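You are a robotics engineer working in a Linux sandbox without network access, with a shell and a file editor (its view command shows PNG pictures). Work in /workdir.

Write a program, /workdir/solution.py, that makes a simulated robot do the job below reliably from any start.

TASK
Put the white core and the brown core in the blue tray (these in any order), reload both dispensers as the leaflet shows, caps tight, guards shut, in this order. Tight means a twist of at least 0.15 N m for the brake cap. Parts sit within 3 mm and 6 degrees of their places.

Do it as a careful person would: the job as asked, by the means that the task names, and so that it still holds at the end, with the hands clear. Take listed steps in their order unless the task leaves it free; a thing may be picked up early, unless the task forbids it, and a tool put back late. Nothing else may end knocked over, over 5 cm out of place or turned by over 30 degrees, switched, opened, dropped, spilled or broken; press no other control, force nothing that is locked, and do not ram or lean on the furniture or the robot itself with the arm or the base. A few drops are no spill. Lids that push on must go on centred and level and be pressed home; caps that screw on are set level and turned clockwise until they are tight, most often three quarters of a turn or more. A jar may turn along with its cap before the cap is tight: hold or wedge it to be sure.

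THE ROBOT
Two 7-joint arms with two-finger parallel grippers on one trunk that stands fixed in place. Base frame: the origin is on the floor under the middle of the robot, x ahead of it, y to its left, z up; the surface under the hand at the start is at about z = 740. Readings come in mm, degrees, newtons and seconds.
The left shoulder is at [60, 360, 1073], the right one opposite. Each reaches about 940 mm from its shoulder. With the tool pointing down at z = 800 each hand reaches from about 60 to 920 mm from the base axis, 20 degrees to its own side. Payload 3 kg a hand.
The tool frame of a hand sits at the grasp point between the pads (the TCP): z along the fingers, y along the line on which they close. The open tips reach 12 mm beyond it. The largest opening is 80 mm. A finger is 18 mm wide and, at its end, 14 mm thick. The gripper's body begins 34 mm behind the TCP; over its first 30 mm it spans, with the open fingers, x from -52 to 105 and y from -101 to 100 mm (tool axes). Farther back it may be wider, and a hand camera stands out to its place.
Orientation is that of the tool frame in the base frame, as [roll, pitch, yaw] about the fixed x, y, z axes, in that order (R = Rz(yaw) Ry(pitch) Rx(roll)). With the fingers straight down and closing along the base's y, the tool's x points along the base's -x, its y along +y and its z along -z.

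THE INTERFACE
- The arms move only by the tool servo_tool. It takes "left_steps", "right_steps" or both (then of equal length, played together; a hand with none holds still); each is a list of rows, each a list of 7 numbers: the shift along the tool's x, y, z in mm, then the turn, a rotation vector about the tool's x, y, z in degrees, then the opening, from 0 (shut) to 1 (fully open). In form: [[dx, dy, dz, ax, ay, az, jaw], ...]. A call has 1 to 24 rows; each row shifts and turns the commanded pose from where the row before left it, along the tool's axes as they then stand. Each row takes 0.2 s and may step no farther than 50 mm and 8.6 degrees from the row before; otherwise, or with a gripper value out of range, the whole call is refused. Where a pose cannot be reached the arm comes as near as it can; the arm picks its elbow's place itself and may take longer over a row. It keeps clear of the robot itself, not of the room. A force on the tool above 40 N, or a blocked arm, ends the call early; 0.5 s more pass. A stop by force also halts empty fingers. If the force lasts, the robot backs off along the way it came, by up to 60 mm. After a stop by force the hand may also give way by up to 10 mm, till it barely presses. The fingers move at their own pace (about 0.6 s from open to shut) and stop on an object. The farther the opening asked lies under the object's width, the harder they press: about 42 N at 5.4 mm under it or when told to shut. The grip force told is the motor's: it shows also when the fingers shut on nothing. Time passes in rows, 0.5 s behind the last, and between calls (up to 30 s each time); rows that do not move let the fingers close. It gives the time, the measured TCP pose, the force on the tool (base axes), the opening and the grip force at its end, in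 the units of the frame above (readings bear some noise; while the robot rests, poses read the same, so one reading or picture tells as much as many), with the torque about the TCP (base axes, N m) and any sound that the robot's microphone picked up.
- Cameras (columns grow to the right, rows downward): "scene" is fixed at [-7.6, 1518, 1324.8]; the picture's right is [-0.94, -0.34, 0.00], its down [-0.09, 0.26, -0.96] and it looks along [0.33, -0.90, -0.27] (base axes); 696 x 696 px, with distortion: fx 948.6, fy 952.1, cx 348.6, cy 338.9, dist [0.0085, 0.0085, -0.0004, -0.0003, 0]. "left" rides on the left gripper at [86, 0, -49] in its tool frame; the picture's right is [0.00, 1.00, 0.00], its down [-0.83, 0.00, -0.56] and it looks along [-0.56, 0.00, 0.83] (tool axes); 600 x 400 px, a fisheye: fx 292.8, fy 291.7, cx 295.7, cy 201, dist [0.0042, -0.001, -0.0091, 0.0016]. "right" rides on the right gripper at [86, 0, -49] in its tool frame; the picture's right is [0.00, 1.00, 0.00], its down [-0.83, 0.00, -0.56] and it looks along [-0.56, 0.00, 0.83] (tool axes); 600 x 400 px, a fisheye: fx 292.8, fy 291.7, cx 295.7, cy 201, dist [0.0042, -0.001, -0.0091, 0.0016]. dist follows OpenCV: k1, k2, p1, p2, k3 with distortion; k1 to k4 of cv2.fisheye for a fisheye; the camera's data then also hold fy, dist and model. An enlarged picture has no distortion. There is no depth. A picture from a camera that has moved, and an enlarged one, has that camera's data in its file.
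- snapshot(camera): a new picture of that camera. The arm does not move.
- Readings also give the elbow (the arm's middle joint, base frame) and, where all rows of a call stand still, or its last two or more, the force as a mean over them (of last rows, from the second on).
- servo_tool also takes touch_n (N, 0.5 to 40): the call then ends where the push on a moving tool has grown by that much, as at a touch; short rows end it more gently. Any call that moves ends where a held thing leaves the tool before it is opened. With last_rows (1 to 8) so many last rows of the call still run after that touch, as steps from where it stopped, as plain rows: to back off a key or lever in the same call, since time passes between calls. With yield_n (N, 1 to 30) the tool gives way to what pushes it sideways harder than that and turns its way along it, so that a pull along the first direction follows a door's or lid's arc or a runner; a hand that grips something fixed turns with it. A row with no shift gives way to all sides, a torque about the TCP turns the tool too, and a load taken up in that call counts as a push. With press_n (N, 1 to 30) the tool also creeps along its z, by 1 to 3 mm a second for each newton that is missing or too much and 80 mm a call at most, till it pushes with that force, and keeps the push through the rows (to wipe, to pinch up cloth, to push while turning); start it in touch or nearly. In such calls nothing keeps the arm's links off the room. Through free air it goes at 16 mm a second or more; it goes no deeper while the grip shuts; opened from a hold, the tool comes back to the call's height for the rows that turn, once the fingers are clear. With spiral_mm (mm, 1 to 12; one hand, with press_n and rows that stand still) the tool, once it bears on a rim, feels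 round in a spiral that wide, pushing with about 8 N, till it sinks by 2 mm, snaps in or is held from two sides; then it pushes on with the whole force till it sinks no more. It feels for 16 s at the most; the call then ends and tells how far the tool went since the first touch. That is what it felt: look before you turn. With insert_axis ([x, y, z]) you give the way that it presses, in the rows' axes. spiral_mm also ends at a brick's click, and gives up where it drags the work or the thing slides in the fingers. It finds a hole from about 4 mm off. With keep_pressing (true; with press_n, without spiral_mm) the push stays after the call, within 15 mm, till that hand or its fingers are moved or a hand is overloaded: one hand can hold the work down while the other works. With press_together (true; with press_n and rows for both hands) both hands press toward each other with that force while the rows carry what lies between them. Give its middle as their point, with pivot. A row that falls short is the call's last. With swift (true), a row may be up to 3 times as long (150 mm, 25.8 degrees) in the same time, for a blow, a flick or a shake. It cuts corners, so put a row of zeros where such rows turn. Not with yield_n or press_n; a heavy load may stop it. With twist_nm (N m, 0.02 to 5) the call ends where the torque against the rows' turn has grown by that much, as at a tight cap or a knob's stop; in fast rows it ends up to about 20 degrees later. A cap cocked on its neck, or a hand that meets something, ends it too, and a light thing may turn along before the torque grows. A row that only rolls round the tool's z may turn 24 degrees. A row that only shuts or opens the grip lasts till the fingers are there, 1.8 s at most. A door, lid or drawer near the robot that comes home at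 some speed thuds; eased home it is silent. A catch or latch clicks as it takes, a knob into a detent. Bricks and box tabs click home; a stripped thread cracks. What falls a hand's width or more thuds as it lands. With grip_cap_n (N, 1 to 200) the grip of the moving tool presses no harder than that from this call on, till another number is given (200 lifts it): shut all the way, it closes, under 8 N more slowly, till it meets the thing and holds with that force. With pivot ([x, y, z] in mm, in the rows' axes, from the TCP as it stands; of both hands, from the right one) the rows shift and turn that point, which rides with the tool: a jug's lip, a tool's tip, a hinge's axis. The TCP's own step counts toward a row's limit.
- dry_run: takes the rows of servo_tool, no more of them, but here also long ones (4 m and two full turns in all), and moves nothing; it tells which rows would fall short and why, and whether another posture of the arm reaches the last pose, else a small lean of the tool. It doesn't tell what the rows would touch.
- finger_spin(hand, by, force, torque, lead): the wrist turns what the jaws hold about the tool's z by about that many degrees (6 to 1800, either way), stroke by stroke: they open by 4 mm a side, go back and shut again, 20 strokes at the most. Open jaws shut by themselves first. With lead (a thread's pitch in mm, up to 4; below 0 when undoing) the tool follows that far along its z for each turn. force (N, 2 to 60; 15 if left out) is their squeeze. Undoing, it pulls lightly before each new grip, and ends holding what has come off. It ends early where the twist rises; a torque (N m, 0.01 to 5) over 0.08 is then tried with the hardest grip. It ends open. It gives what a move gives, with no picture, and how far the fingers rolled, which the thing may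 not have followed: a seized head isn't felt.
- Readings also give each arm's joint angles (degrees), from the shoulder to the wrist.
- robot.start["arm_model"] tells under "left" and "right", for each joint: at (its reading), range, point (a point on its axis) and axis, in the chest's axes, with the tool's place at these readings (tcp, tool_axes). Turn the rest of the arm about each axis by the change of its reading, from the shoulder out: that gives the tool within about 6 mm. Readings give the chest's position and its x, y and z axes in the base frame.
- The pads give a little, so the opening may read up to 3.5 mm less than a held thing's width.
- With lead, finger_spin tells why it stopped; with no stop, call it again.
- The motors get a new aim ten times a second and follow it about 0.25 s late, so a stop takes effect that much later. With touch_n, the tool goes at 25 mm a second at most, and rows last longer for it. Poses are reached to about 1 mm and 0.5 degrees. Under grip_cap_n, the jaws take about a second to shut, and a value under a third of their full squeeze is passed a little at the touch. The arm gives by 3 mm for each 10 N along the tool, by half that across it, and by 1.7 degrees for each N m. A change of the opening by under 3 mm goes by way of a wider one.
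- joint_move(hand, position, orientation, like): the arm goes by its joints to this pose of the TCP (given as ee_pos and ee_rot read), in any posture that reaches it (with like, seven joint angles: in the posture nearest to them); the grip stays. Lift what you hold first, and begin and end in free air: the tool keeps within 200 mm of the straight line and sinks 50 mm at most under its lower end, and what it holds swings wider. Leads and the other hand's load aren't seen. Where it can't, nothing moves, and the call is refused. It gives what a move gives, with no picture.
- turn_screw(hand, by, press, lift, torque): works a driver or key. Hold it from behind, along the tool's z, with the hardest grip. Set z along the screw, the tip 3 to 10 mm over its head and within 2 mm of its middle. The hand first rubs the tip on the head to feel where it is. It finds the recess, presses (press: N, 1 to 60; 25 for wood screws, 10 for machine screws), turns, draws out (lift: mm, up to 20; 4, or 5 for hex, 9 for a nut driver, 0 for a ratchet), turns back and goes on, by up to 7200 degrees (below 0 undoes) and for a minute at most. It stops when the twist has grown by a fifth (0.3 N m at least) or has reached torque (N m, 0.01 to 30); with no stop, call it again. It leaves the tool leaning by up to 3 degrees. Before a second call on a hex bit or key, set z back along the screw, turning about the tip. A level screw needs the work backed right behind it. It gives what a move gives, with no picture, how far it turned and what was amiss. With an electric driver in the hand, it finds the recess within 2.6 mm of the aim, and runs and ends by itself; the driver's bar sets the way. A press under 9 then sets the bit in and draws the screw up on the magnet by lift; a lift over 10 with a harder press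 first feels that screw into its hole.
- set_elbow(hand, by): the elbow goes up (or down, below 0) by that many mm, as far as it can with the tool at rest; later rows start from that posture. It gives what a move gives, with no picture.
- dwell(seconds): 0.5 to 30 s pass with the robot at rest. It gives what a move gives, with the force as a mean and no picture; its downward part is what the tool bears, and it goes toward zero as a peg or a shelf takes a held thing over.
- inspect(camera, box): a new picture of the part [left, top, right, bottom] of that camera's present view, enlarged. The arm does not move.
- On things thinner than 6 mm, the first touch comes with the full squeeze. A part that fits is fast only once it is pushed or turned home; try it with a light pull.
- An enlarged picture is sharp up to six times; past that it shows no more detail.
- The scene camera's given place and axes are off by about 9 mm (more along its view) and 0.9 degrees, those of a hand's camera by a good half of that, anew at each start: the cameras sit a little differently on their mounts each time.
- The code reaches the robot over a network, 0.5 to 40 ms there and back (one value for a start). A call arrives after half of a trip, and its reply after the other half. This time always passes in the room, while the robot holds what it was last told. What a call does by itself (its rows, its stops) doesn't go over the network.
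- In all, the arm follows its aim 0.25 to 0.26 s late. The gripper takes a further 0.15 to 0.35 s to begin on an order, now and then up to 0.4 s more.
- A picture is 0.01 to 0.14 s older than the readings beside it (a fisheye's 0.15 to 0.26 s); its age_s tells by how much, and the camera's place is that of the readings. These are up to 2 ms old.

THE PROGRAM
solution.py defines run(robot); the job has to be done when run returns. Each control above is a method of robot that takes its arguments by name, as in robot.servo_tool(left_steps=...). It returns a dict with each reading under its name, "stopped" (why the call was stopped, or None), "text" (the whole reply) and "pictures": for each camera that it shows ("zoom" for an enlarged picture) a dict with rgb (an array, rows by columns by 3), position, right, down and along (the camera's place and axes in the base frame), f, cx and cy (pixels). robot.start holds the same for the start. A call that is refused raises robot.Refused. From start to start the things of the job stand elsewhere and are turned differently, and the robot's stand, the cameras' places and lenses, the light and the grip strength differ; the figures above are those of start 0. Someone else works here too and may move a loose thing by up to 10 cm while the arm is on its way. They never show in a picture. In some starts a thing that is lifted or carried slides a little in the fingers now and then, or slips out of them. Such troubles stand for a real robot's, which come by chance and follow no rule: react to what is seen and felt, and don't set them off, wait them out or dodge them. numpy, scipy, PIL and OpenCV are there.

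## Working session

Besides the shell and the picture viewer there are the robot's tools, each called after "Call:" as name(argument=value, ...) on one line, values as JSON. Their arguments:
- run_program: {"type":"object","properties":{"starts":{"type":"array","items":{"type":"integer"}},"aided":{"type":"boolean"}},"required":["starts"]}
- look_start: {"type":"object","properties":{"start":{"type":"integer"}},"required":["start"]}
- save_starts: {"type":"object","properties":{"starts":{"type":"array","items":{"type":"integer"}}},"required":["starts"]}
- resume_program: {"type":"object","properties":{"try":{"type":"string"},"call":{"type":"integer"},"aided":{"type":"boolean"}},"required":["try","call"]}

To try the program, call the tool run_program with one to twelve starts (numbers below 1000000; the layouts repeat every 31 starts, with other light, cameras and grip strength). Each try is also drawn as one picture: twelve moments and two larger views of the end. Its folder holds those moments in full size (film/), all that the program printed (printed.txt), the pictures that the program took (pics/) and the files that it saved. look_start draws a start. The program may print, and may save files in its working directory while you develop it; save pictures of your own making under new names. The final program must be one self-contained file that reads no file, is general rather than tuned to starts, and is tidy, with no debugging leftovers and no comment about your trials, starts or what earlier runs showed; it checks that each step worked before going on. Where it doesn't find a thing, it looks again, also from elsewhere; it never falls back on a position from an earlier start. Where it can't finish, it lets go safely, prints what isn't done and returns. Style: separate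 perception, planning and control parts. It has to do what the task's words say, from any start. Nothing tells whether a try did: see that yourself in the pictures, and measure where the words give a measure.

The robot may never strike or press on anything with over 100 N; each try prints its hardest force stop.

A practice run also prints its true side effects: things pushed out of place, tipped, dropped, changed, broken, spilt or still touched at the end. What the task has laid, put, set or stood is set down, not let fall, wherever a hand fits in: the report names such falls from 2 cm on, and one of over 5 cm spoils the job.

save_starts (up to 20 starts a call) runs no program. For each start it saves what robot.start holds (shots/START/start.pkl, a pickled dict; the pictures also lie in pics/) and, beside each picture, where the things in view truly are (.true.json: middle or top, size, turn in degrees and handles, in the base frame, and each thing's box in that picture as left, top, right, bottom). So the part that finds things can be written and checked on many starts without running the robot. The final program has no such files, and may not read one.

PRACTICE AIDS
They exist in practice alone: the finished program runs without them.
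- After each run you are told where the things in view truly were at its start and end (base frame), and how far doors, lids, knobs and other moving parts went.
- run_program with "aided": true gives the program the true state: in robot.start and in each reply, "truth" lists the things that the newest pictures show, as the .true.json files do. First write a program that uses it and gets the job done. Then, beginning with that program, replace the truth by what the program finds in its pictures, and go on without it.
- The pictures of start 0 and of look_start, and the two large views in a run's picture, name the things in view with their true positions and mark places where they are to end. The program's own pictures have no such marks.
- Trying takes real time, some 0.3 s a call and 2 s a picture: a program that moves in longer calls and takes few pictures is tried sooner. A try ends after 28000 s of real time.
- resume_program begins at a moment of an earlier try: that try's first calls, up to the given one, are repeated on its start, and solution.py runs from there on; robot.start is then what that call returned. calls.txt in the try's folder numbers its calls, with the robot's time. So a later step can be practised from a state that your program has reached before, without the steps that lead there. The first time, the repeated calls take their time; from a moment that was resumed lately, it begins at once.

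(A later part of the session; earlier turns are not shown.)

```bash
cd /workdir; cat src/f_*.py src/g_*.py
```

```text
# ======================================================================== perception: finding things

ENOUGH, CLEAR = 0.45, 0.8  # shares of a thing's edges that are seen where a fit draws them
LYING = 35.0  # a roller tilted more than this lies on its side


class Scene:
    """What is known of the table: the board's pose and the loose things."""

    def __init__(self, board):
        self.board = board
        self.dispensers = [Thing(colour, "dispenser") for colour in NEST_Y]
        self.cores = [Thing(colour, "core") for colour in ("white", "brown")]
        self.rolls = [Thing(colour, "roll") for colour in ("red", "yellow")]
        self.caps = [Thing("grey", "cap") for _ in NEST_Y]
        self.rollers = [Thing("black", "roller") for _ in NEST_Y]
        self.tray = Thing("blue", "tray")
        self.things = self.dispensers + [self.tray] + self.rolls + self.cores + self.caps + self.rollers

    @property
    def table_z(self):
        return self.board[2, 3] - BOARD_THICKNESS

    def nest(self, colour):
        return self.board @ flat(0, NEST_Y[colour], 0)

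    def fixed(self, solids):
        return [apply(self.board, solid) for solid in solids]

    def over(self, block, points, inset=0.0):
        """Which points lie over a block of the bench."""
        local = apply(inv(self.board), points)[..., :2]
        return np.all((local > block.min(0)[:2] + inset) & (local < block.max(0)[:2] - inset), axis=-1)

    def ground(self, points):
        """The height of the table, the board or the rack under these points."""
        rise = np.select([self.over(block, points) for block in (BOARD_SLAB, RACK)],
                         [BOARD_THICKNESS, np.ptp(RACK[:, 2])])
        return self.table_z + rise

    def others(self, thing):
        return [t for t in self.things if t is not thing and t.pose is not None]

    def riders(self, thing):
        return [t for t in self.others(thing) if t.base is thing]

    def move(self, thing, T):
        """Note a thing's pose; what it carries goes with it."""
        for rider in self.riders(thing):
            self.move(rider, T @ inv(thing.last_pose) @ rider.pose)
        thing.pose = thing.last_pose = T

    def covers(self, thing, T):
        """What may hide a thing at this pose."""
        near = [t for t in self.others(thing) if gap_xy(t.middle(), T[:3, 3]) < t.radius + thing.radius + 80 or t.held]
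        return Covers([solid for t in near for solid in t.solids()] + thing.guard_solids(T))


def dark_spots(rgb, size):
    """How much darker than its surroundings each cell is, from 0 to 1."""
    grey = rgb.mean(-1)
    return 1 - grey / (cv2.morphologyEx(grey, cv2.MORPH_CLOSE, np.ones((size, size), np.uint8)) + 5)


def match(evidence, grid, inside, outside, yaws):
    """Slide a pattern of points over a map: per cell the best mean inside less mean outside, and its yaw."""
    half = int(np.linalg.norm(np.vstack([inside, outside])[:, :2], axis=1).max() / grid.step) + 2
    small = Grid((-half * grid.step,) * 2, (half * grid.step,) * 2, grid.step)
    best, best_yaw = np.full(grid.shape, -np.inf), np.zeros(grid.shape)
    for yaw in yaws:
        kernel = np.zeros((2 * half + 1,) * 2, np.float32)
        for points, weight in ((inside, 1.0), (outside, -1.0)):
            np.add.at(kernel, small.cells(apply(flat(0, 0, 0, yaw), points)), weight / len(points))
        score = cv2.filter2D(evidence.astype(np.float32), -1, kernel, borderType=cv2.BORDER_CONSTANT)
        best_yaw[score > best] = yaw
        best = np.maximum(best, score)
    return best, best_yaw


def peaks(score, yaws, grid, z, count, apart):
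    """The best few separate places in a score map, as (score, pose)."""
    score, found = score.astype(np.float32), []
    for _ in range(count):
        row, column = np.unravel_index(np.argmax(score), score.shape)
        found.append((float(score[row, column]), flat(*grid.place(row, column, z), yaws[row, column])))
        cv2.circle(score, (int(column), int(row)), int(apart / grid.step), -1.0, -1)
    return found


def find_board(views):
    """The board's rough pose from the dark stops of its nests, or None."""
    grid, z = Grid((350, -450), (1000, 450), 2.0), TABLE_Z + BOARD_THICKNESS
    stops = np.array([stop.mean(0) for stop in BOARD_STOPS])
    around = np.vstack([ring(17, 0, 8, centre=stop) for stop in stops])
    plane, fits = grid.points(z + 4), []
    for view in views:
        evidence = cv2.GaussianBlur(dark_spots(view.sample(view.project(plane)), 13) * view.shows(plane), (0, 0), 1.0)
        for _, guess in peaks(*match(evidence, grid, stops, around, np.arange(-30, 30.1, 1.5)), grid, z, 3, 20):
            fits.append(fit_pose([view], board_edges, guess, (8, 8, 4, 0, 0, 3), (5, 3, 3)))
    best = max(fits, key=lambda fit: fit.count)
    return best.pose if best.count > 100 and best.share > 0.4 else None


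def calibrate(views_by_hand, board):
    """Fit the board's pose and each camera's place on its hand together: (fit, camera mounts)."""
    slot = {id(view): 4 + 6 * i for i, views in enumerate(views_by_hand) for view in views}

    def mount(x, i):
        return CAMERA_MOUNT @ pose(x[i:i + 3], from_rotvec(x[i + 3:i + 6]))

    def place(x):
        return flat(board[0, 3] + x[0], board[1, 3] + x[1], TABLE_Z + BOARD_THICKNESS + x[2], yaw_of(board) + x[3])

    views = sum(views_by_hand, [])
    fit = fit_edges(views, board_edges, place, [10, 10, 0.3, 3] + [5, 5, 12, 0.7, 0.7, 0.7] * len(views_by_hand),
                    (12, 9, 6, 4, 3, 3), lambda x, view: view.tool @ mount(x, slot[id(view)]))
    fit.pose = place(fit.x)
    return fit, [mount(fit.x, 4 + 6 * i) for i in range(len(views_by_hand))]


def best_views(views, thing, T, count=3):
    """The views that show a thing at this pose nearest and most fully."""
    middle = thing.middle(T)
    around = ring(0.8 * thing.radius, middle[2], 12, centre=middle)
    worth = [view.shows(around).mean() ** 2 / view.pixel_size(middle) for view in views]
    return [views[i] for i in np.argsort(worth)[::-1][:count] if worth[i] > 0] or views[:1]


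def colour_share(views, thing, T, covers):
    points = apply(T, PATTERNS[thing.kind][0].inside)
    shown = np.concatenate([likeness(view.sample(view.project(points)[None]), thing.colour)[0][covers.leave(view, points)]
                            for view in views])
    return float(shown.mean()) if len(shown) else 0.0


def fit_thing(scene, thing, views, guess, slack, reaches, frame=None):
    """Fit a thing's pose; the fit's share is cut where little is seen or the colour is not the thing's."""
    covers = scene.covers(thing, guess)
    model = partial(covers.trim, partial(part_edges, thing))
    fit = fit_pose(views, model, guess, slack, reaches, pose(thing.middle(guess)) if frame is None else frame)
    fit.share *= ramp(fit.count, 0, 30) * ramp(colour_share(views, thing, fit.pose, covers), 0.15, 0.35)
    if thing.kind == "roller" and tilt_of(fit.pose) > 90:
        fit.pose = fit.pose @ END_OVER_END
    return fit


def best_of(fits):
    """The first clear one of these fits, or else the best."""
    best = Fit(None, -1.0, 0)
    for fit in fits:
        best = max(best, fit, key=lambda f: f.share)
        if best.share > CLEAR:
            break
    return best


def fit_resting(scene, thing, views, guess):
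    """Fit a thing that keeps its height and its tilt."""
    lying = tilt_of(guess) > LYING
    slack = (8, 8, 0, 0, 0, 0 if thing.round and not lying else 10)
    starts = [(0, (5, 3, 3)), (0, (12, 7, 4, 3))] + lying * [(-5, (5, 3, 3)), (5, (5, 3, 3))]
    return best_of(fit_thing(scene, thing, views, shifted(guess, along * guess[:3, 2] * [1, 1, 0]), slack, reaches)
                   for along, reaches in starts)


def plainer(plain, askew):
    """Of two fits, the one that lets a thing lie askew only if it is clearly better and truly differs."""
    a, b = plain.pose, askew.pose
    differs = angle_between(a[:3, 2], b[:3, 2]) > 3 or abs(a[2, 3] - b[2, 3]) > 3
    return askew if differs and askew.share > plain.share + 0.12 else plain


def fit_settled(scene, thing, views, guess):
    """Fit a thing that should rest as guessed but may have come to lie askew."""
    resting = fit_resting(scene, thing, views, guess)
    if resting.share > CLEAR or resting.share < 0.1:
        return resting
    return plainer(resting, best_of(fit_thing(scene, thing, views, resting.pose, (8, 8, 5, 6, 6, 6), reaches)
                                    for reaches in ((5, 4, 3), (12, 8, 6, 4, 3))))


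def fit_in_hand(scene, thing, view):
    """Fit a thing between the pads, where it can have slid and, less often, swung."""
    reaches = [round(mm / view.pixel_size(view.tool[:3, 3])) + 2 for mm in (4, 2.5, 1.2, 0.6, 0.4)]

    def fit(slides, swings, swing_slack):
        slack = (4, 0.3, 4, 0, swing_slack, 0 if thing.round else 4)
        starts = [view.tool @ pose(slide, rot("y", swing)) @ inv(view.tool) for slide in slides for swing in swings]
        return best_of(fit_thing(scene, thing, [view], T @ thing.pose, slack, reaches, view.tool) for T in starts)

    slid = fit(((0, 0, 0), (0, 0, 6), (0, 0, 12), (6, 0, 0), (-6, 0, 0), (0, 0, -6)), (0,), 0)
    return slid if slid.share > CLEAR else plainer(slid, fit(((0, 0, 0), (0, 0, 6)), (0, 12, -12), 5))


def guard_angle(dispenser, views):
    """How far a dispenser's guard stands open, or None if the views do not show it."""
    face = np.vstack([np.c_[GUARD_FACE[1:], np.full(len(GUARD_FACE) - 1, z)] for z in (25, 35, 45)])
    maps = [likeness(view.smooth, "purple").astype(np.float32) for view in views]

    def purple(angle):
        points = apply(dispenser.pose @ guard_frame(angle), face)
        return np.mean([view.sample(view.project(points)[None], m)[0] * view.shows(points)
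                        for view, m in zip(views, maps)])

    rough = max(np.arange(0.0, 111), key=purple)
    if purple(rough) < 0.08:
        return None
    fit = fit_pose(views, guard_edges, dispenser.pose @ guard_frame(rough), (0, 0, 0, 0, 0, 4), (8, 5, 3))
    return rough + (fit.x[0] if fit.count > 20 else 0.0)


def colour_map(scene, thing, views, grid, height):
    """Where the pictures show a thing's colour at this height over the ground, outside of known things."""
    points = grid.points(0)
    points[..., 2] = scene.ground(points) + height
    known = [solid for t in scene.others(thing) for solid in t.solids()] + scene.fixed(BOARD_STOPS)
    total, weights = np.zeros(grid.shape), np.zeros(grid.shape)
    for view in views:
        pixels, sight = view.project(points), view.eye - points
        steepness = 2 if thing.kind == "roller" else 8
        weight = view.shows(points) * unit(sight)[..., 2] ** steepness * (300 / np.linalg.norm(sight, axis=-1)) ** 2
        weight *= view.sample(pixels, view.mask(known)) == 0
        total += weight * view.sample(pixels, likeness(view.smooth, thing.colour).astype(np.float32))
        weights += weight
    return total / (weights + 0.02) * ~scene.over(LEAFLET[0], points)


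def guesses(scene, thing, views):
    """Rough poses at which a thing may be."""
    corners = apply(scene.board, TABLE_TOP)
    grid = Grid(corners.min(0) - 60, corners.max(0) + 60, 2.0)
    on_table = scene.over(TABLE_TOP, grid.points(0))
    found = [raised(d.pose, SEAT_Z) for d in scene.dispensers if d.pose is not None and thing.kind == "core"]
    for pattern in PATTERNS[thing.kind]:
        evidence = colour_map(scene, thing, views, grid, np.median(pattern.inside[:, 2]))
        score, yaws = match(evidence, grid, pattern.inside, pattern.outside, pattern.yaws)
        best = peaks(score * on_table, yaws, grid, 0, 4, 0.6 * thing.radius + 10)
        found += [raised(T, scene.ground(T[:3, 3])) @ pattern.resting
                  for value, T in best if value > max(0.06, best[0][0] / 2)]
    return found


def find_thing(scene, thing, views):
    """A thing's pose anywhere in these views, or None."""
    fit = fit_settled if len(views) > 1 else fit_resting
    best = best_of(fit(scene, thing, best_views(views, thing, guess, 4), guess)
                   for guess in guesses(scene, thing, views))
    return best.pose if best.share > ENOUGH else None


def in_plain_view(views, thing):
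    middle = thing.middle()
    around = ring(thing.radius, middle[2], 12, centre=middle)
    return any(view.shows(around).all() and unit(view.eye - middle)[2] > 0.6 for view in views)


def update_scene(scene, views, wanted=(), settling=()):
    """Check the things that these views show, and follow those that have moved.

    A wanted thing that the views do not bear out loses its pose; any other keeps it.
    """
    strayed = []
    for thing in scene.things:
        if thing.held or thing.pose is None:
            continue
        if thing in wanted or (thing.base is None and in_plain_view(views, thing)):
            fitter = fit_settled if thing in settling else fit_resting
            fit = fitter(scene, thing, best_views(views, thing, thing.pose), thing.pose)
            if fit.share < ENOUGH:
                strayed += [thing] * (thing in wanted or not thing.done)
            elif thing in wanted or (fit.share > CLEAR and gap_xy(thing.middle(fit.pose), thing.middle()) > 3):
                scene.move(thing, fit.pose)
    for thing in strayed:
        thing.pose = None
    for thing in scene.things:
        if thing.pose is None and not thing.held and (thing in strayed or thing in wanted):
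            found = find_thing(scene, thing, views)
            if found is not None:
                thing.base = None
                scene.move(thing, found)
            elif thing not in wanted:
                thing.pose = thing.last_pose
    for dispenser in scene.dispensers:
        if dispenser.pose is not None and not dispenser.held and in_plain_view(views, dispenser):
            angle = guard_angle(dispenser, best_views(views, dispenser, dispenser.pose))
            dispenser.guard = dispenser.guard if angle is None else angle


# ======================================================================== planning: reach and room

MARGINS = {2: np.inf, 4: 1.0, 7: 0.3, 12: 0.1}  # with what it costs for a point of the hand to come within them
TRAVEL_HEIGHT = 72.0  # over the table: clears every loose thing, wherever it stands
SLIDE_ROOM = 14.0  # kept under a load besides the margins, since it may slide down in the fingers


class Reach:
    """Where one arm can put its tool."""

    def __init__(self, shoulder):
        self.shoulder, self.side = shoulder, np.sign(shoulder[1])
        self.caution = 0.0  # grows where the arm has fallen short

    def middle_yaw(self, T):
        """The tool's yaw there with the wrist in the middle of its roll."""
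        return bearing(apply(T, (0, 0, -207)) - self.shoulder) - 45 * self.side

    def unwound_yaw(self, T):
        return self.middle_yaw(T) + wrap(tool_yaw(T) - self.middle_yaw(T))

    def spare(self, T):
        """What is left of the arm's stretch (mm), swing or wrist roll (degrees); below 0 it is out of reach."""
        to_shoulder = self.shoulder - apply(T, (0, 0, -207))
        sideways = to_shoulder - (to_shoulder @ T[:3, 2]) * T[:3, 2]
        stretch = np.linalg.norm(to_shoulder - 88 * unit(sideways))
        swing = 62 - self.side * bearing(-to_shoulder * [1, -1, 1])
        roll = 142 - abs(wrap(tool_yaw(T) - self.middle_yaw(T)))
        return min(713 - stretch, stretch - 270, 2 * swing, roll) - self.caution

    def line(self, a, b, step, turn):
        """Poses along the straight way from a (left out) to b, turning the way that the wrist allows."""
        yaw_a, yaw_b = self.unwound_yaw(a), self.unwound_yaw(b)
        rest = rot("z", -yaw_a) @ a[:3, :3]
        tip = rotvec(rest.T @ rot("z", -yaw_b) @ b[:3, :3])
        count = np.ceil(max(np.linalg.norm(b[:3, 3] - a[:3, 3]) / step,
                            (abs(yaw_b - yaw_a) + np.linalg.norm(tip)) / turn, 1))
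        return [pose(a[:3, 3] + f * (b[:3, 3] - a[:3, 3]),
                     rot("z", yaw_a + f * (yaw_b - yaw_a)) @ rest @ from_rotvec(f * tip))
                for f in np.arange(1, count + 1) / count]


@lru_cache(maxsize=None)
def hand_points(opening):
    """Points on the hand's surface, in the tool frame."""
    points = []
    for i, block in enumerate(hand_boxes(opening)):
        spacing = 4.5 if i < 6 else 9 if i < 10 else 25
        x, y, z = (np.linspace(a, b, int((b - a) / spacing) + 2) for a, b in block)
        cube = np.stack(np.meshgrid(x, y, z[-5:], indexing="ij"), -1)
        skin = np.ones(cube.shape[:3], bool)
        skin[1:-1, 1:-1, :-1] = False
        points.append(cube[skin])
    return np.vstack(points)


def skin_points(solids):
    """Points along the lower and upper rims of upright solids."""
    return np.vstack([loop(rim, spacing=4.0).points for solid in solids for rim in np.split(solid, 2)])


class Relief:
    """A height map of the table with some solids on it, grown by each of the safety margins."""

    def __init__(self, scene, solids):
        self.scene, self.grid = scene, Grid((150, -750), (1200, 800), 1.0)
        self.ground = np.full(self.grid.shape, scene.table_z, np.float32)
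        for slab in scene.fixed([BOARD_SLAB, RACK]):
            self.grid.fill(self.ground, slab, top_of(slab))
        self.tops = np.zeros_like(self.ground)
        fixed = BOARD_STOPS + RACK_PINS + LEAFLET + [box((WALL_X, 900), (-1500, 1500), (0, 2000))]
        for solid in sorted(scene.fixed(fixed) + list(solids), key=top_of):
            self.grid.fill(self.tops, solid, top_of(solid))
        self.maps = {m: cv2.dilate(np.maximum(self.ground, self.tops + m / 2),
                                   cv2.getStructuringElement(cv2.MORPH_ELLIPSE, (2 * m + 1,) * 2)) for m in MARGINS}

    @classmethod
    def around(cls, scene, *left_out):
        """Of everything that stands on the table but these things."""
        standing = [t for t in scene.things if t.pose is not None and not (t.held or (t.base and t.base.held))]
        return cls(scene, [solid for thing in standing if thing not in left_out for solid in thing.solids()])

    def lift_needed(self, points, margin):
        """How far these points must rise to be clear; below 0 they are."""
        local = apply(inv(self.scene.board), points)
        if np.any((local[:, 0] > SILL_X) & (local[:, 2] > SILL_Z)):
            return np.inf
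        return float((self.maps[margin][self.grid.cells(points)] - points[:, 2]).max())

    def crowding(self, points):
        """What it costs to have the hand's points here; infinite where they would touch something."""
        cells = self.grid.cells(points)
        near = {m: np.count_nonzero(self.maps[m][cells] > points[:, 2]) for m in MARGINS}
        return sum(MARGINS[m] * np.sqrt(count) for m, count in near.items() if count)


def safe_height(relief, T, points):
    """The lowest height of the tool at which it, with these points, can pass over this place."""
    points = apply(T, points)
    return T[2, 3] + max(relief.lift_needed(points, max(MARGINS)) + SLIDE_ROOM,
                         relief.scene.table_z + TRAVEL_HEIGHT - points[:, 2].min())


def plan_route(reach, relief, start, goal, points):
    """Corners of a way from start to goal: up, across at a safe height, and down."""
    middle = (start[:3, 3] + goal[:3, 3]) / 2
    ways = [[start, goal]]
    for back in (0, 80, 160):
        via = middle - back * unit([*(middle - reach.shoulder)[:2], 0])
        ways.append([start, pose(via, start[:3, :3]), pose(via, goal[:3, :3]), goal])
    best, least = None, np.inf
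    for way in ways:
        samples = [start] + [T for a, b in zip(way, way[1:]) for T in reach.line(a, b, 12, 5)]
        height = max(safe_height(relief, T, points) for T in samples)
        if not np.isfinite(height):
            continue
        short = max(-reach.spare(raised(T, max(0, height - T[2, 3]))) for T in samples)
        cost = 4 * max(height, min(start[2, 3], goal[2, 3])) + 4 * len(samples) + 40 * max(0, short - 8)
        if cost < least:
            best, least = [raised(T, max(0, height - T[2, 3])) for T in way] + [goal], cost
    if best is None:
        raise Trouble("there is no free way for the arm")
    return best


def viewpoint(point, distance, yaw, lean):
    """The tool pose whose camera sees a point from this distance, clear of the fingers."""
    R = pointing_down(yaw, lean)
    return pose(point - distance * R @ rot("y", -20) @ UP - R @ CAMERA_MOUNT[:3, 3], R)


def plan_look(reach, relief, point, distance, yaw, lean, hand):
    """A pose for a picture of a point, as near to the wished yaw and lean as reach and room allow."""
    for turn, other in sorted(product(range(-180, 180, 15), range(-35, 25, 5)),
                              key=lambda c: abs(c[0]) / 4 + abs(c[1] - lean)):
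        T = viewpoint(point, distance, yaw + turn, other)
        if reach.spare(T) > 0 and safe_height(relief, T, hand) <= T[2, 3]:
            return T
    return None


# Camera spots (x, y, yaw, lean) in the board's frame that cover the table, and others for a second look.
OVERVIEWS = ({"left": ((-170, 200, 0, 20), (-170, 440, 0, 20), (10, 450, 0, 5)),
              "right": ((-170, -130, 0, 20), (-170, -360, 0, 20), (10, -330, 0, 5))},
             {"left": ((-40, 130, -90, 0), (-200, 260, -90, 0), (-130, 520, -90, 10), (90, 500, -45, 0)),
              "right": ((-40, -50, 90, 0), (-200, -170, 90, 0), (-130, -420, 90, 10), (90, -400, 45, 0))})
```

```bash
cd /workdir; cat src/h_*.py src/i_*.py
```

```text
# ======================================================================== planning: grips, places, pushes

LEANS = (0, 10, -10, 20, -20, 25, -25, 30, -30, 35, 40)


class Grip:
    """How a kind of part is pinched: where in its frame, with what opening, and how wide it is there.

    Where room is short, the fingers may take it higher up, or come down aside and draw it to their middle.
    """

    def __init__(self, point, opening, width, higher=(0,), aside=(0,)):
        self.point, self.opening, self.width = np.array(point, float), opening, width
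        self.higher, self.aside = higher, aside


GRIPS = {"core": Grip((0, 40.2, 28), 16, 4.7, higher=(0, 4, 8)),
         "roll": Grip((0, 49, 28), 34, 22),
         "roller": Grip((0, 0, 29), 27, 16, higher=(0, 4, 9)),
         "cap": Grip((0, 0, 16.5), 40, 29.5, aside=(0, 10, -10, 20, -20)),
         "dispenser": Grip((0, 0, 40), 24, 13.5)}


def tip_depth(lean):
    """How far under the TCP the fingertips reach."""
    return TIP * np.cos(np.radians(lean)) + 9 * abs(np.sin(np.radians(lean)))


def holds(thing):
    """The ways to hold an upright thing, as (cost, tool pose in its frame)."""
    grip = GRIPS[thing.kind]
    for yaw, lean, higher in product((0,) if thing.kind in ("roller", "cap") else (180, 0), LEANS, grip.higher):
        cost = (lean / 12) ** 2 + higher / 2
        if thing.kind == "dispenser":
            # The camera has the best view from over the nose, but must not dip onto it.
            cost += 12 if yaw == 0 else np.inf if lean < -10 else 0
        yield cost, pose(grip.point + UP * (higher + tip_depth(lean) - TIP), pointing_down(yaw, lean))


def cheapest(plans):
    """The plan that costs least, or None if none can be carried out."""
    return min((plan for plan in plans if plan and plan.cost < np.inf), key=lambda plan: plan.cost, default=None)


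def pose_cost(reach, relief, T, opening):
    spare = reach.spare(T)
    if spare < 0:
        return np.inf
    return relief.crowding(apply(T, hand_points(opening))) + (max(0.0, 40 - spare) / 20) ** 2


def tool_poses(thing, places, hold):
    """The tool poses for a thing that is held in this way at one of these places."""
    turns = [flat(0, 0, 0, yaw) @ hold for yaw in (range(0, 360, 6) if thing.round else (0,))]
    return [place @ turn for place, turn in product(places, turns)]


def plan_placing(reach, relief, thing, goal, hold):
    """The tool's pose with a held thing in its seat, and how far above that the fingers must stay."""
    opening = GRIPS[thing.kind].opening
    return cheapest(Plan(cost=pose_cost(reach, relief, raised(T, above), opening) + above, pose=T, above=above)
                    for T in tool_poses(thing, goal.places(relief.scene, thing), hold) if reach.spare(T) > -5
                    for above in range(0, goal.slide + 1, 4))


def pick_at(reach, relief, thing, T, cost, aside=0):
    """The plan to take a thing with the tool at pose T."""
    opening = GRIPS[thing.kind].opening + 2 * abs(aside)
    cost += pose_cost(reach, relief, T @ pose((0, aside, 0)), opening) + abs(aside) / 2
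    return Plan(cost=cost, reach=reach, pose=T, aside=aside, opening=opening)


def plan_pick(reaches, relief, thing, goal):
    """How to take an upright thing so that the same grip sets it down at a goal."""
    best = None
    for (cost, hold), reach in product(sorted(holds(thing), key=lambda h: h[0]), reaches):
        if best and best.cost <= cost:
            break
        taking = cheapest(pick_at(reach, relief, thing, T, cost, aside) for T in tool_poses(thing, [thing.pose], hold)
                          if reach.spare(T) > 0 for aside in GRIPS[thing.kind].aside)
        placing = taking and cheapest([best, taking]) is taking and plan_placing(reach, relief, thing, goal, hold)
        if placing:
            taking.cost += placing.cost
            best = cheapest([best, taking])
    return best


def plan_pick_lying(reaches, relief, roller):
    """How to take a lying roller by one end, with the other end left free."""
    plans = []
    for reach, sign, offset, extra in product(reaches, (1, -1), (13, 10, 7, 4, 0), (0, 10, -10, 20)):
        free_end = sign * roller.pose[:3, 2]
        R = pointing_down(bearing(free_end), angle_between(free_end, UP) - 90 + extra)
        T = pose(roller.middle() - offset * free_end - 3 * R[:, 2], R)
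        rise = max(0.0, relief.lift_needed(apply(T, hand_points(GRIPS["roller"].opening)), min(MARGINS)) + 1.2)
        if rise < 6:
            plans.append(pick_at(reach, relief, roller, raised(T, rise), 13 - offset + abs(extra) / 2 + rise))
    return cheapest(plans)


def plan_handover(scene, giver, roller_in_hand):
    """Tool poses of the hand that shows a roller's free end and of the hand that takes it there, end on."""
    show = pose((min(500.0, scene.board[0, 3] - 60), 0, scene.table_z + 130), pointing_down(-90 * giver.side, -45))
    roller = show @ roller_in_hand
    free_end = roller[:3, 2] * np.sign(roller[:3, 2] @ -show[:3, 0])
    R = pointing_down(90 * giver.side, -45)
    centre = apply(roller, UP * ROLLER_HEIGHT / 2)
    past_pads = max(24 - (centre - show[:3, 3]) @ free_end, GRIPS["roller"].point[2] - ROLLER_HEIGHT / 2)
    return show, pose(centre + past_pads * free_end, turn_between(R[:, 2], -free_end) @ R)


class Goal:
    """Where a thing is to go: its seats in the frame of a base thing (or of the robot, with no base).

    entry is the height over the seat at which it first meets something, play how far off it may sit,
    and slide how far it can slide home by itself.
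    """

    def __init__(self, name, base, seats, entry, play, snug=False, slide=0):
        self.name, self.base, self.seats = name, base, seats
        self.entry, self.play, self.snug, self.slide = entry, play, snug, slide

    def seats_now(self):
        if self.base is None:
            return self.seats
        return [] if self.base.pose is None else [self.base.pose @ seat for seat in self.seats]

    def places(self, scene, thing):
        """The seats that no other such thing has taken."""
        taken = [t.pose[:3, 3] for t in scene.others(thing) if t.kind == thing.kind and t.done]
        return [T for T in self.seats_now() if all(gap_xy(T[:3, 3], p) > thing.radius for p in taken)]

    def met(self, thing):
        P = thing.pose
        if P is None or thing.held or tilt_of(P) > (6 if thing.round else 3):
            return False
        return any(gap_xy(T[:3, 3], P[:3, 3]) <= self.play and abs(T[2, 3] - P[2, 3]) < 5.5
                   and (thing.round or abs(wrap(yaw_of(T) - yaw_of(P))) < 3) for T in self.seats_now())


def plan_twist(reaches, relief, cap):
    """How to take a cap from straight above, with the wrist in the middle of its roll."""
    knob = pose(apply(cap.pose, GRIPS["cap"].point), pointing_down(0))
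    return cheapest(pick_at(reach, relief, cap, pose(knob[:3, 3], pointing_down(reach.middle_yaw(knob))), 0)
                    for reach in reaches)


def nest_solids(scene, colour):
    """What a dispenser covers in its nest, however far its guard swings open."""
    guards = [apply(guard_frame(angle), solid) for angle in range(40, 96, 5) for solid in GUARD]
    return [apply(scene.nest(colour), solid) for solid in SOLIDS["dispenser"] + guards]


def in_nest(scene, dispenser):
    """Loose things that stand where a dispenser is to go, or too near it."""
    rim = skin_points(nest_solids(scene, dispenser.colour))[:, :2]
    return [t for t in scene.others(dispenser) if t.round and not t.done
            and np.linalg.norm(rim - t.middle()[:2], axis=1).min() < t.radius + 10]


def free_places(scene, relief, reaches, thing, keep_free, count=5):
    """Level places with room for a thing; first those that both arms reach, near to where it was."""
    taken = (relief.tops > 0) | (cv2.morphologyEx(relief.ground, cv2.MORPH_GRADIENT, np.ones((3, 3))) > 0)
    table = np.zeros(relief.grid.shape, np.uint8)
    relief.grid.fill(table, apply(scene.board, TABLE_TOP), 1)
    for solid in [*keep_free, apply(scene.board, RACK)]:
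        relief.grid.fill(table, solid, 0)
    room = cv2.distanceTransform(table * ~taken, cv2.DIST_L2, 5)
    options = []
    for row, column in np.argwhere(room[::8, ::8] > thing.radius) * 8:
        foot = relief.grid.place(row, column, float(relief.ground[row, column]))
        place = pose(foot - thing.middle(np.eye(4)) * [1, 1, 0])
        stretch = max(gap_xy(foot, reach.shoulder) for reach in reaches)
        options.append((max(stretch, 760) + 0.1 * distance(place, thing.last_pose)
                        - 2 * min(room[row, column] - thing.radius, 25), place))
    places = []
    for _, place in sorted(options, key=lambda option: option[0]):
        if len(places) < count and all(gap_xy(place[:3, 3], p[:3, 3]) > 25 for p in places):
            places.append(place)
    return places


def guard_stroke(dispenser, R, along, depth, angles):
    """Tool poses with axes R at which the shut fingertips just touch a guard's outer face.

    They do so `along` from its hinge and reach `depth` under its top.
    """
    stroke = []
    for angle in angles:
        guard = dispenser.pose @ guard_frame(angle)
        hand = hand_points(0.0) @ R.T @ guard[:3, :3]
        z = GUARD_TOP - depth - hand[:, 2].min()
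        tips = hand[hand[:, 2] + z < GUARD_TOP + 1]
        face = np.interp(along - tips[:, 1], -GUARD_FACE[:, 1], GUARD_FACE[:, 0])
        stroke.append(pose(apply(guard, ((face - tips[:, 0]).max(), -along, z)), R))
    return stroke


def plan_guard_push(reaches, scene, dispenser, until):
    """The tool's poses for a push that starts behind a guard and swings it to this angle."""
    others = [solid for t in scene.others(dispenser) for solid in t.solids()]
    relief = Relief(scene, others + [apply(dispenser.pose, solid) for solid in SOLIDS["dispenser"]])
    ways = [Plan(cost=(lean / 12) ** 2 + abs(along - 70) / 20 + (13 - depth) / 2 + (14 - behind) / 2,
                 first=dispenser.guard + np.degrees(behind / along),
                 stroke=partial(guard_stroke, dispenser, pointing_down(yaw, lean), along, depth))
            for yaw, lean, along, depth, behind
            in product(range(0, 360, 15), (0, 10, -10, 20, -20, 28, 35, 42), (60, 85, 112), (13, 7), (14, 6))]
    best = None
    for way in sorted(ways, key=lambda plan: plan.cost):
        if best and best.cost <= way.cost:
            break
        samples = way.stroke(np.linspace(way.first, max(until, 15), 5))
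        best = cheapest([best] + [Plan(cost=way.cost + max(pose_cost(reach, relief, T, 0.0) for T in samples),
                                       reach=reach, way=way) for reach in reaches])
    if best:
        best.poses = best.way.stroke([*np.arange(best.way.first, max(until, 26), -3.0), *np.arange(25, until - 1, -1)])
    return best


# ======================================================================== control

ROWS_PER_CALL = 24
ROW_TURN = 8.3


class Rig:
    """The robot with its latest readings."""

    def __init__(self, robot):
        self.robot, self.reading = robot, robot.start
        self.arms = (Arm(self, "left"), Arm(self, "right"))

    def other(self, arm):
        return self.arms[1 - self.arms.index(arm)]

    def arm_of(self, reach):
        return next(arm for arm in self.arms if arm.reach is reach)

    def call(self, control, **arguments):
        """Use one of the robot's controls; returns why it stopped early, if it did."""
        try:
            self.reading = getattr(self.robot, control)(**arguments)
        except self.robot.Refused as refusal:
            raise Trouble(f"the robot refused ({refusal})") from None
        stopped = self.reading["stopped"]
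        if stopped and "left the tool" in stopped:
            raise Dropped("it slipped out of the fingers")
        return stopped


class Arm:
    """One arm with its gripper and camera, and the thing that it holds."""

    def __init__(self, rig, side):
        self.rig, self.side, self.mount = rig, side, CAMERA_MOUNT
        start = rig.reading
        chest = pose(start["chest position"], np.array(start["chest axes"]).T)
        self.reach = Reach(apply(chest, start["arm_model"][side]["point"][0]))
        self.aim, self.opening = self.pose, FULL_OPENING  # as last commanded
        self.load = self.in_hand = None

    def read(self, name):
        return np.asarray(self.rig.reading[f"{self.side}_{name}"], float)

    @property
    def pose(self):
        return pose(self.read("ee_pos"), rot("xyz", self.read("ee_rot")))

    @property
    def width(self):
        return float(self.read("width"))

    def path(self, corners, step, rests=True):
        """Poses, one for each row, from where the tool is aimed through these corners."""
        path = [self.aim]
        for corner in corners:
            if len(path) == 1 or not np.allclose(corner, path[-1], atol=0.01):
                path += self.reach.line(path[-1], corner, step, ROW_TURN) + [corner] * rests
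        return path[1:]

    def play(self, path, **options):
        """Follow these poses; True if a touch that was asked for ended that."""
        for first in range(0, len(path), ROWS_PER_CALL):
            poses = [self.aim] + path[first:first + ROWS_PER_CALL]
            changes = [inv(a) @ b for a, b in zip(poses, poses[1:])]
            rows = [[float(v) for v in (*T[:3, 3], *rotvec(T[:3, :3]), self.opening / FULL_OPENING)] for T in changes]
            try:
                stopped = self.rig.call("servo_tool", **{f"{self.side}_steps": rows}, **options)
            finally:
                self.aim = self.aim_after(poses)
            if stopped and not options:
                raise Trouble(f"the {self.side} arm was stopped ({stopped})")
            if stopped:
                return True
        return False

    def aim_after(self, poses):
        """The commanded pose after a call along these poses."""
        if "commanded pose is now the measured one" in self.rig.reading["text"]:
            return self.pose
        if self.rig.reading["stopped"]:
            poses = [poses[0]] + [T for a, b in zip(poses, poses[1:]) for T in self.reach.line(a, b, 0.2, 0.2)]
            poses = [min(poses, key=lambda T: distance(T, self.pose))]
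        return poses[-1] if distance(poses[-1], self.pose) < 6 else self.pose

    def move(self, *corners, step=45.0):
        """Through free air."""
        for _ in range(2):
            self.play(self.path(corners, step))
            corners = corners[-1:]
            if distance(self.pose, corners[0]) < 6:
                return
        self.reach.caution += 8
        raise Trouble(f"the {self.side} arm fell short")

    def settle(self, T):
        """Come exactly over a place that is near."""
        for _ in range(3):
            self.move(T, step=10.0)
            if gap_xy(self.pose[:3, 3], T[:3, 3]) < 0.9:
                return
            self.aim = shifted(self.aim, 0.6 * (self.pose - T)[:3, 3])

    def lift(self, height):
        self.move(raised(self.aim, height), step=10.0)

    def feel(self, *corners, force=4.0, step=5.0, rests=True):
        """Slowly, up to a touch; True if there was one."""
        return self.play(self.path(corners, step, rests), touch_n=force)

    def fingers(self, opening):
        self.opening = opening
        self.play([self.aim] * 2)

    def spin(self, degrees, torque, pitch):
        """Screw on what stands between the fingers; True once it resists with this torque."""
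        stopped = self.rig.call("finger_spin", hand=self.side, by=degrees, force=20.0, torque=torque, lead=pitch)
        self.aim, self.opening = self.pose, min(self.width, FULL_OPENING)
        return "torque asked for" in (stopped or "")

    def snapshot(self):
        self.rig.call("dwell", seconds=0.5)  # a picture is older than the readings, so the arm must have come to rest
        picture = self.rig.robot.snapshot(camera=self.side)["pictures"][self.side]
        return View(picture, self.pose, self.mount, self.width)

    def points(self):
        """Points on the hand and its load, in the tool frame."""
        if self.load is None:
            return hand_points(5 * round(max(self.opening, self.width) / 5))
        return np.vstack([hand_points(5 * round(self.width / 5)), skin_points(self.load.solids(self.in_hand))])

    def take(self, thing, planned):
        """Shut the fingers on a thing, for which this tool pose was planned."""
        opening = self.opening
        self.fingers(0.0)
        if abs(self.width - GRIPS[thing.kind].width) > 3.5:
            self.fingers(opening)
            raise Trouble("the fingers did not shut on it")
        self.load, self.in_hand = thing, inv(planned) @ thing.pose
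        self.in_hand[[0, 2], 3] = (inv(self.pose) @ thing.pose)[[0, 2], 3]  # along y the pads draw it to their middle
        thing.held, thing.base = True, None

    def release(self):
        thing, self.load = self.load, None
        thing.held = False
        self.fingers(GRIPS[thing.kind].opening)
```

```bash
cd /workdir; cat src/j_*.py
```

```text
# ======================================================================== skills

CAP_TORQUE, CAP_PITCH = 0.3, 1.0
GUARD_PUSHED, GUARD_SHUT = 4.0, 10.0
# Where to feel for the way in, away from the camera and across it: a picture tells the first less well.
PROBES = ((0, 0), (1.4, 0), (-1.4, 0), (0, 1.4), (0, -1.4), (2.8, 0), (-2.8, 0))


class Worker:
    """Looks, picks, places, screws and pushes with the rig, and keeps the scene up to date."""

    def __init__(self, rig):
        self.rig, self.scene = rig, None
        self.reaches = [arm.reach for arm in rig.arms]

    # ---- getting about

    def go(self, arm, T):
        route = plan_route(arm.reach, Relief.around(self.scene), arm.aim, T, arm.points())
        arm.move(*route, step=45.0 if arm.load is None else 28.0)

    def park(self, arm):
        aside = pose((380, 480 * arm.reach.side, self.scene.table_z + 290), pointing_down(0))
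        if distance(arm.pose, aside) > 20:
            self.go(arm, aside)

    def travel(self, arm, T):
        self.park(self.rig.other(arm))
        self.go(arm, T)

    def hover(self, arm, T):
        """Go to a safe height straight over a tool pose."""
        height = safe_height(Relief.around(self.scene), T, arm.points())
        self.travel(arm, raised(T, max(height - T[2, 3], 30)))

    # ---- looking

    def snapshot(self, arm):
        if arm.load is not None:
            self.scene.move(arm.load, arm.pose @ arm.in_hand)
        return arm.snapshot()

    def look(self, arm, point, span, yaw, lean=10):
        """A list with a view of this point from `span` away, or an empty one if the arm cannot get one."""
        T = plan_look(arm.reach, Relief.around(self.scene), point, span, yaw, lean, arm.points())
        if T is None:
            return []
        self.travel(arm, T)
        return [self.snapshot(arm)]

    def overview(self, arm, spots):
        """Views from high over the arm's side of the table; spots are (x, y, yaw, lean) in the board's frame."""
        views = []
        for x, y, yaw, lean in spots:
            R = pointing_down(yaw, lean)
            T = pose(apply(self.scene.board, (x, y, 320)) - R @ CAMERA_MOUNT[:3, 3], R)
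            if arm.reach.spare(T) > 0:
                self.travel(arm, T)
                views.append(self.snapshot(arm))
        return views

    def get_bearings(self):
        """Find the board, fit the cameras' mounts on it, and find the loose things."""
        for x, y in ((520, 190), (620, 170), (420, 260)):
            first = []
            for arm in self.rig.arms:
                arm.move(pose((x, y * arm.reach.side, TABLE_Z + 280), pointing_down(0)))
                first.append([arm.snapshot()])
            board = find_board(sum(first, []))
            if board is not None:
                break
        else:
            raise Lost("the board with the nests is not to be seen")
        self.scene, wide = Scene(board), []
        for arm, views in zip(self.rig.arms, first):
            side = arm.reach.side
            for yaw, lean in ((-80, 0), (-165, -5), (-45, -20), (0, 20), (60, -5)):
                views += self.look(arm, apply(board, (30, 95 + 25 * side, 0)), 270, yaw * side, lean)
            wide.append(self.overview(arm, OVERVIEWS[0][arm.side]))
        fit, mounts = calibrate(first, board)
        if fit.share < ENOUGH:
            raise Lost("the cameras do not agree on the board")
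        self.scene.board = fit.pose
        for arm, mount, views in zip(self.rig.arms, mounts, wide):
            arm.mount = mount
            for view in views:
                view.pose = view.tool @ mount
        update_scene(self.scene, sum(first + wide, []), self.scene.things)

    def nearer_arm(self, point):
        holding = [arm for arm in self.rig.arms if arm.load is not None]
        return min(holding or self.rig.arms, key=lambda arm: gap_xy(arm.reach.shoulder, point))

    def search(self, thing):
        """Find a thing that is not known: about where it was last, then all over the table."""
        if thing.pose is None and thing.last_pose is not None:
            point = np.array([*thing.middle(thing.last_pose)[:2], self.scene.table_z + 20])
            arm = self.nearer_arm(point)
            if arm.load is None:
                arm.opening = FULL_OPENING
            middle = arm.reach.middle_yaw(pose(point, pointing_down(0)))
            views = sum((self.look(arm, point, 290, middle + turn) for turn in (-100, 0, 100)), [])
            if views:
                update_scene(self.scene, views, [thing])
        for spots in OVERVIEWS:
            if thing.pose is None:
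                update_scene(self.scene, sum((self.overview(a, spots[a.side]) for a in self.rig.arms), []), [thing])
        if thing.pose is None:
            raise Lost(f"{thing} is nowhere to be seen")

    def check(self, arm, thing):
        """Look at a thing that has just been handled, and at what carries it."""
        both = [t for t in (thing, thing.base) if t is not None]
        point = np.mean([t.middle() for t in both], axis=0)
        views = self.look(arm, point, 210, tool_yaw(arm.aim)) or [self.snapshot(arm)]
        update_scene(self.scene, views, both, settling=[thing])

    # ---- picking

    def reach_for(self, thing, plan):
        """Bring the open fingers round a thing after a last look from above; returns the arm and its grip's pose."""
        arm, aside = self.rig.arm_of(plan.reach), pose((0, plan.aside, 0))
        before = {t: t.pose for t in self.scene.things if t.pose is not None}
        arm.opening = plan.opening
        self.hover(arm, plan.pose @ aside)
        update_scene(self.scene, [self.snapshot(arm)], [thing])
        if thing.pose is None or any(gap_xy(t.middle(), t.middle(was)) > 8 for t, was in before.items()):
            raise Trouble("things are not where they were")
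        motion = thing.motion_since(before[thing])
        if np.linalg.norm(rotvec(motion[:3, :3])) > 10:
            raise Trouble("it has turned")
        T = motion @ plan.pose @ aside
        arm.settle(raised(T, arm.aim[2, 3] - T[2, 3] - 3))
        if arm.feel(T) and arm.pose[2, 3] > T[2, 3] + 3:
            raise Trouble("the fingers met something on the way down")
        return arm, motion @ plan.pose

    def pick(self, thing, plan):
        """Take a thing and lift it; returns the arm that holds it."""
        if plan is None:
            raise Trouble("no hand can get at it")
        arm, T = self.reach_for(thing, plan)
        arm.take(thing, T)
        arm.lift(45)
        return arm

    def pick_upright(self, thing, goal):
        """Take a thing with a grip that gets it to its goal, or else to a place from which another grip can."""
        relief = Relief.around(self.scene, thing)
        return self.pick(thing, plan_pick(self.reaches, relief, thing, goal)
                         or plan_pick(self.reaches, relief, thing, self.waiting_place(thing)))

    def pick_lying(self, roller):
        """Take a lying roller with one hand and pass it, end on, to the other."""
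        giver = self.pick(roller, plan_pick_lying(self.reaches, Relief.around(self.scene, roller), roller))
        taker = self.rig.other(giver)
        show, take = plan_handover(self.scene, giver.reach, giver.in_hand)
        self.travel(giver, raised(show, 3))
        giver.settle(show)
        taker.opening = GRIPS["roller"].opening + 6
        self.go(taker, take @ pose((0, 0, -110)))
        taker.move(take @ pose((0, 0, -35)), step=20.0)
        try:
            if taker.feel(take) and distance(taker.pose, take) > 4:
                raise Trouble("the hands did not meet")
            held = giver.pose @ giver.in_hand
            self.scene.move(roller, held @ END_OVER_END if held[:3, 2] @ take[:3, 2] > 0 else held)
            taker.take(roller, take)
        except Trouble:
            taker.move(take @ pose((0, 0, -110)), step=20.0)
            raise
        giver.release()
        roller.held = True
        giver.move(giver.aim @ pose((0, 0, -90)), step=15.0)
        return taker

    # ---- placing

    def waiting_place(self, thing):
        """Somewhere for a thing to stand meanwhile, clear of the nests."""
        nests = [solid for colour in NEST_Y for solid in nest_solids(self.scene, colour)]
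        places = free_places(self.scene, Relief.around(self.scene, thing), self.reaches, thing, nests)
        return Goal("a free place", None, places, 0.0, 10.0)

    def sight(self, arm, goal, T):
        """Before the tool goes to pose T: see how the load sits in the fingers and where its goal is."""
        thing, target = arm.load, apply(T @ arm.in_hand, UP * goal.entry)
        for turn in (0, 90, -90):
            views = self.look(arm, target, 160, tool_yaw(T) + turn, 0) or [self.snapshot(arm)]
            fit = fit_in_hand(self.scene, thing, views[0])
            if fit.share > ENOUGH:
                break
        else:
            raise Trouble("it hangs askew in the fingers")
        arm.in_hand = inv(views[0].tool) @ fit.pose
        self.scene.move(thing, fit.pose)
        update_scene(self.scene, views, [goal.base])
        if goal.base is not None:
            self.search(goal.base)
            if goal.base.goal is not None and not goal.base.done:
                raise Trouble(f"{goal.base} has left its nest")

    def set_down(self, arm, goal):
        """Seat the arm's load at a goal and let go; False if the arm cannot get it there."""
        def placing():
            return plan_placing(arm.reach, Relief.around(self.scene), thing, goal, inv(arm.in_hand))

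        thing = arm.load
        for _ in range(3):
            if (plan := placing()) is None:
                return False
            self.sight(arm, goal, plan.pose)
            if (plan := placing()) is None:
                return False
            self.hover(arm, plan.pose)
            if not arm.feel(raised(plan.pose, goal.entry + 8)) and self.lower(arm, plan, goal):
                self.scene.move(thing, plan.pose @ arm.in_hand)
                thing.base = goal.base
                arm.release()
                arm.lift(40)
                self.check(arm, thing)
                return True
        raise Trouble(f"it does not go into {goal.name}")

    def lower(self, arm, plan, goal):
        """Lower the load until it is borne, or as near to that as the fingers have room; True if it went in.

        A load that has gone in is never drawn out again, since that could lift what it sits on.
        """
        def short():
            return arm.pose[2, 3] - plan.pose[2, 3] - plan.above

        across = unit(plan.pose[:3, 1] * [1, 1, 0])
        for away, aside in PROBES if goal.snug else PROBES[:1]:
            T = shifted(plan.pose, away * np.cross(across, UP) + aside * across)
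            end = raised(T, plan.above or -9)
            arm.settle(raised(T, goal.entry + 5))
            touched = arm.feel(end, step=4.0)
            if short() < max(3, goal.entry - plan.above - 5) and (touched or plan.above):
                for force in (7.0, 11.0):
                    if short() > 2.5:
                        arm.feel(end, force=force)
                return True
            arm.move(raised(T, goal.entry + 7), step=10.0)
            if not touched:
                break
        return False

    def carry(self, thing, goal):
        """Take a thing to a goal, or to a place from which it can be taken there."""
        arm = self.pick_lying(thing) if tilt_of(thing.pose) > LYING else self.pick_upright(thing, goal)
        if not (self.set_down(arm, goal) or self.set_down(arm, self.waiting_place(thing))):
            raise Trouble("there is no place for it")

    def put_aside(self, arm):
        """Lower the load onto a free place until it is borne, however it hangs in the fingers."""
        thing = arm.load
        plan = plan_placing(arm.reach, Relief.around(self.scene), thing, self.waiting_place(thing), inv(arm.in_hand))
        if plan is not None:
            self.hover(arm, raised(plan.pose, 20))
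        arm.feel(raised(arm.aim, self.scene.table_z - arm.aim[2, 3]))

    def empty_hands(self, dropped=False):
        """After trouble: let go of what is still held, which then has to be found anew."""
        for arm in self.rig.arms:
            if (thing := arm.load) is not None:
                if not dropped:
                    with suppress(Trouble):
                        self.put_aside(arm)
                self.scene.move(thing, arm.pose @ arm.in_hand)
                arm.release()
                thing.pose = None

    def stand_clear(self):
        self.empty_hands()
        for arm in self.rig.arms:
            self.park(arm)

    # ---- caps and guards

    def tighten(self, cap):
        """Screw a cap on; True once it is tight."""
        plan = plan_twist(self.reaches, Relief.around(self.scene, cap), cap)
        if plan is None:
            raise Trouble("no hand can turn it")
        arm, _ = self.reach_for(cap, plan)
        tight = any(arm.spin(1080.0, CAP_TORQUE, CAP_PITCH) for _ in range(4))
        arm.lift(40)
        return tight

    def look_at_guard(self, dispenser):
        """True if a new picture shows the guard shut."""
        arm = self.nearer_arm(dispenser.middle())
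        views = self.look(arm, apply(dispenser.pose, (55, -45, 30)), 250, tool_yaw(arm.aim)) or [self.snapshot(arm)]
        update_scene(self.scene, views, [dispenser])
        self.search(dispenser)
        angle = guard_angle(dispenser, views)
        dispenser.guard = dispenser.guard if angle is None else angle
        return angle is not None and angle <= GUARD_SHUT

    def push_guard(self, dispenser):
        """Ease a guard shut, or part of the way if one push cannot do it."""
        plan = (plan_guard_push(self.reaches, self.scene, dispenser, GUARD_PUSHED)
                or plan_guard_push(self.reaches, self.scene, dispenser, max(dispenser.guard - 25, GUARD_PUSHED)))
        if plan is None:
            raise Trouble("no hand can get behind the guard")
        arm = self.rig.arm_of(plan.reach)
        arm.opening = 0.0
        self.hover(arm, plan.poses[0])
        if arm.feel(plan.poses[0]):
            raise Trouble("the fingers met something on the way down")
        arm.feel(*plan.poses[1:], force=6.0, rests=False)
        reached = int(np.argmin([distance(T, arm.pose) for T in plan.poses]))
        arm.move(plan.poses[max(reached - 6, 0)], step=5.0)


# ======================================================================== the job

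ROLL_FOR = {"teal": "red", "orange": "yellow"}
GOES = 12  # at one step


class Placing:
    """A step that brings one of some like things to a goal."""

    def __init__(self, name, choice, goal):
        self.name, self.choice, self.goal, self.thing = name, choice, goal, None

    def done(self):
        return self.thing is not None and self.thing.done

    def work(self, worker):
        if self.goal.base is not None:
            worker.search(self.goal.base)
        if self.thing is None:
            seat = self.goal.seats_now()[0]
            self.thing = min((t for t in self.choice if t.goal is None),
                             key=lambda t: np.inf if t.pose is None else distance(t.pose, seat))
            self.thing.goal = self.goal
        worker.search(self.thing)
        if self.done():
            return
        in_the_way = in_nest(worker.scene, self.thing) if self.thing.kind == "dispenser" else []
        if in_the_way:
            worker.carry(in_the_way[0], worker.waiting_place(in_the_way[0]))
        else:
            worker.carry(self.thing, self.goal)


class Tightening:
    def __init__(self, name, placing):
        self.name, self.placing, self.tight = name, placing, False

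    def done(self):
        return self.tight

    def work(self, worker):
        self.tight = worker.tighten(self.placing.thing)


class Shutting:
    def __init__(self, name, dispenser):
        self.name, self.dispenser, self.shut = name, dispenser, False

    def done(self):
        return self.shut

    def work(self, worker):
        self.shut = worker.look_at_guard(self.dispenser)
        if not self.shut and self.dispenser.done:
            worker.push_guard(self.dispenser)


def job_steps(scene):
    """The cores, then the leaflet's steps in their order."""
    def mounting(what, choice, dispenser, place, seat, top, slide=0):
        goal = Goal(f"its place on the {place}", dispenser, [flat(*seat)], top - seat[2], 5, snug=True, slide=slide)
        return Placing(f"{what} onto {dispenser}", choice, goal)

    tray = Goal("the tray", scene.tray, [flat(x, 0, TRAY_FLOOR) for x in (-48, 48)], TRAY_HEIGHT - TRAY_FLOOR, 12,
                slide=8)
    steps = [Placing(f"{core} into the tray", [core], tray) for core in scene.cores]
    for d in scene.dispensers:
        steps.append(Placing(f"{d} into its nest", [d], Goal("its nest", None, [scene.nest(d.colour)], 9, 5, snug=True)))
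    for d in scene.dispensers:
        steps.append(mounting("a roller", scene.rollers, d, "pin", (*PIN, SEAT_Z), PIN_TOP, slide=16))
    for d in scene.dispensers:
        rolls = [roll for roll in scene.rolls if roll.colour == ROLL_FOR[d.colour]]
        steps.append(mounting(rolls[0], rolls, d, "hub", (0, 0, SEAT_Z), HUB_TOP))
    for d in scene.dispensers:
        steps.append(mounting("a cap", scene.caps, d, "stud", (0, 0, CAP_SEAT), STUD_TOP))
        steps.append(Tightening(f"the cap of {d} tight", steps[-1]))
    return steps + [Shutting(f"the guard of {d} shut", d) for d in scene.dispensers]


def work_through(worker, steps):
    """Always work on the first step that is not done, so that one that has come undone is mended."""
    goes, last = Counter(), None
    while step := next((s for s in steps if not s.done()), None):
        goes[step] += 1
        if goes[step] > GOES:
            raise Lost(f"no success with {step.name}")
        if step is not last:
            print(f"Working on: {step.name}")
            for reach in worker.reaches:
                reach.caution = 0.0
        last = step
        try:
            step.work(worker)
        except Trouble as trouble:
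            print(f"Trouble: {trouble}")
            worker.empty_hands(isinstance(trouble, Dropped))


def run(robot):
    worker, steps = Worker(Rig(robot)), []
    try:
        worker.get_bearings()
        steps = job_steps(worker.scene)
        work_through(worker, steps)
        print("All done.")
    except (Trouble, Lost) as trouble:
        print(f"Stopped: {trouble}. Not done:", "; ".join(s.name for s in steps if not s.done()) or "the whole job")
    if worker.scene is not None:
        with suppress(Trouble):
            worker.stand_clear()
```

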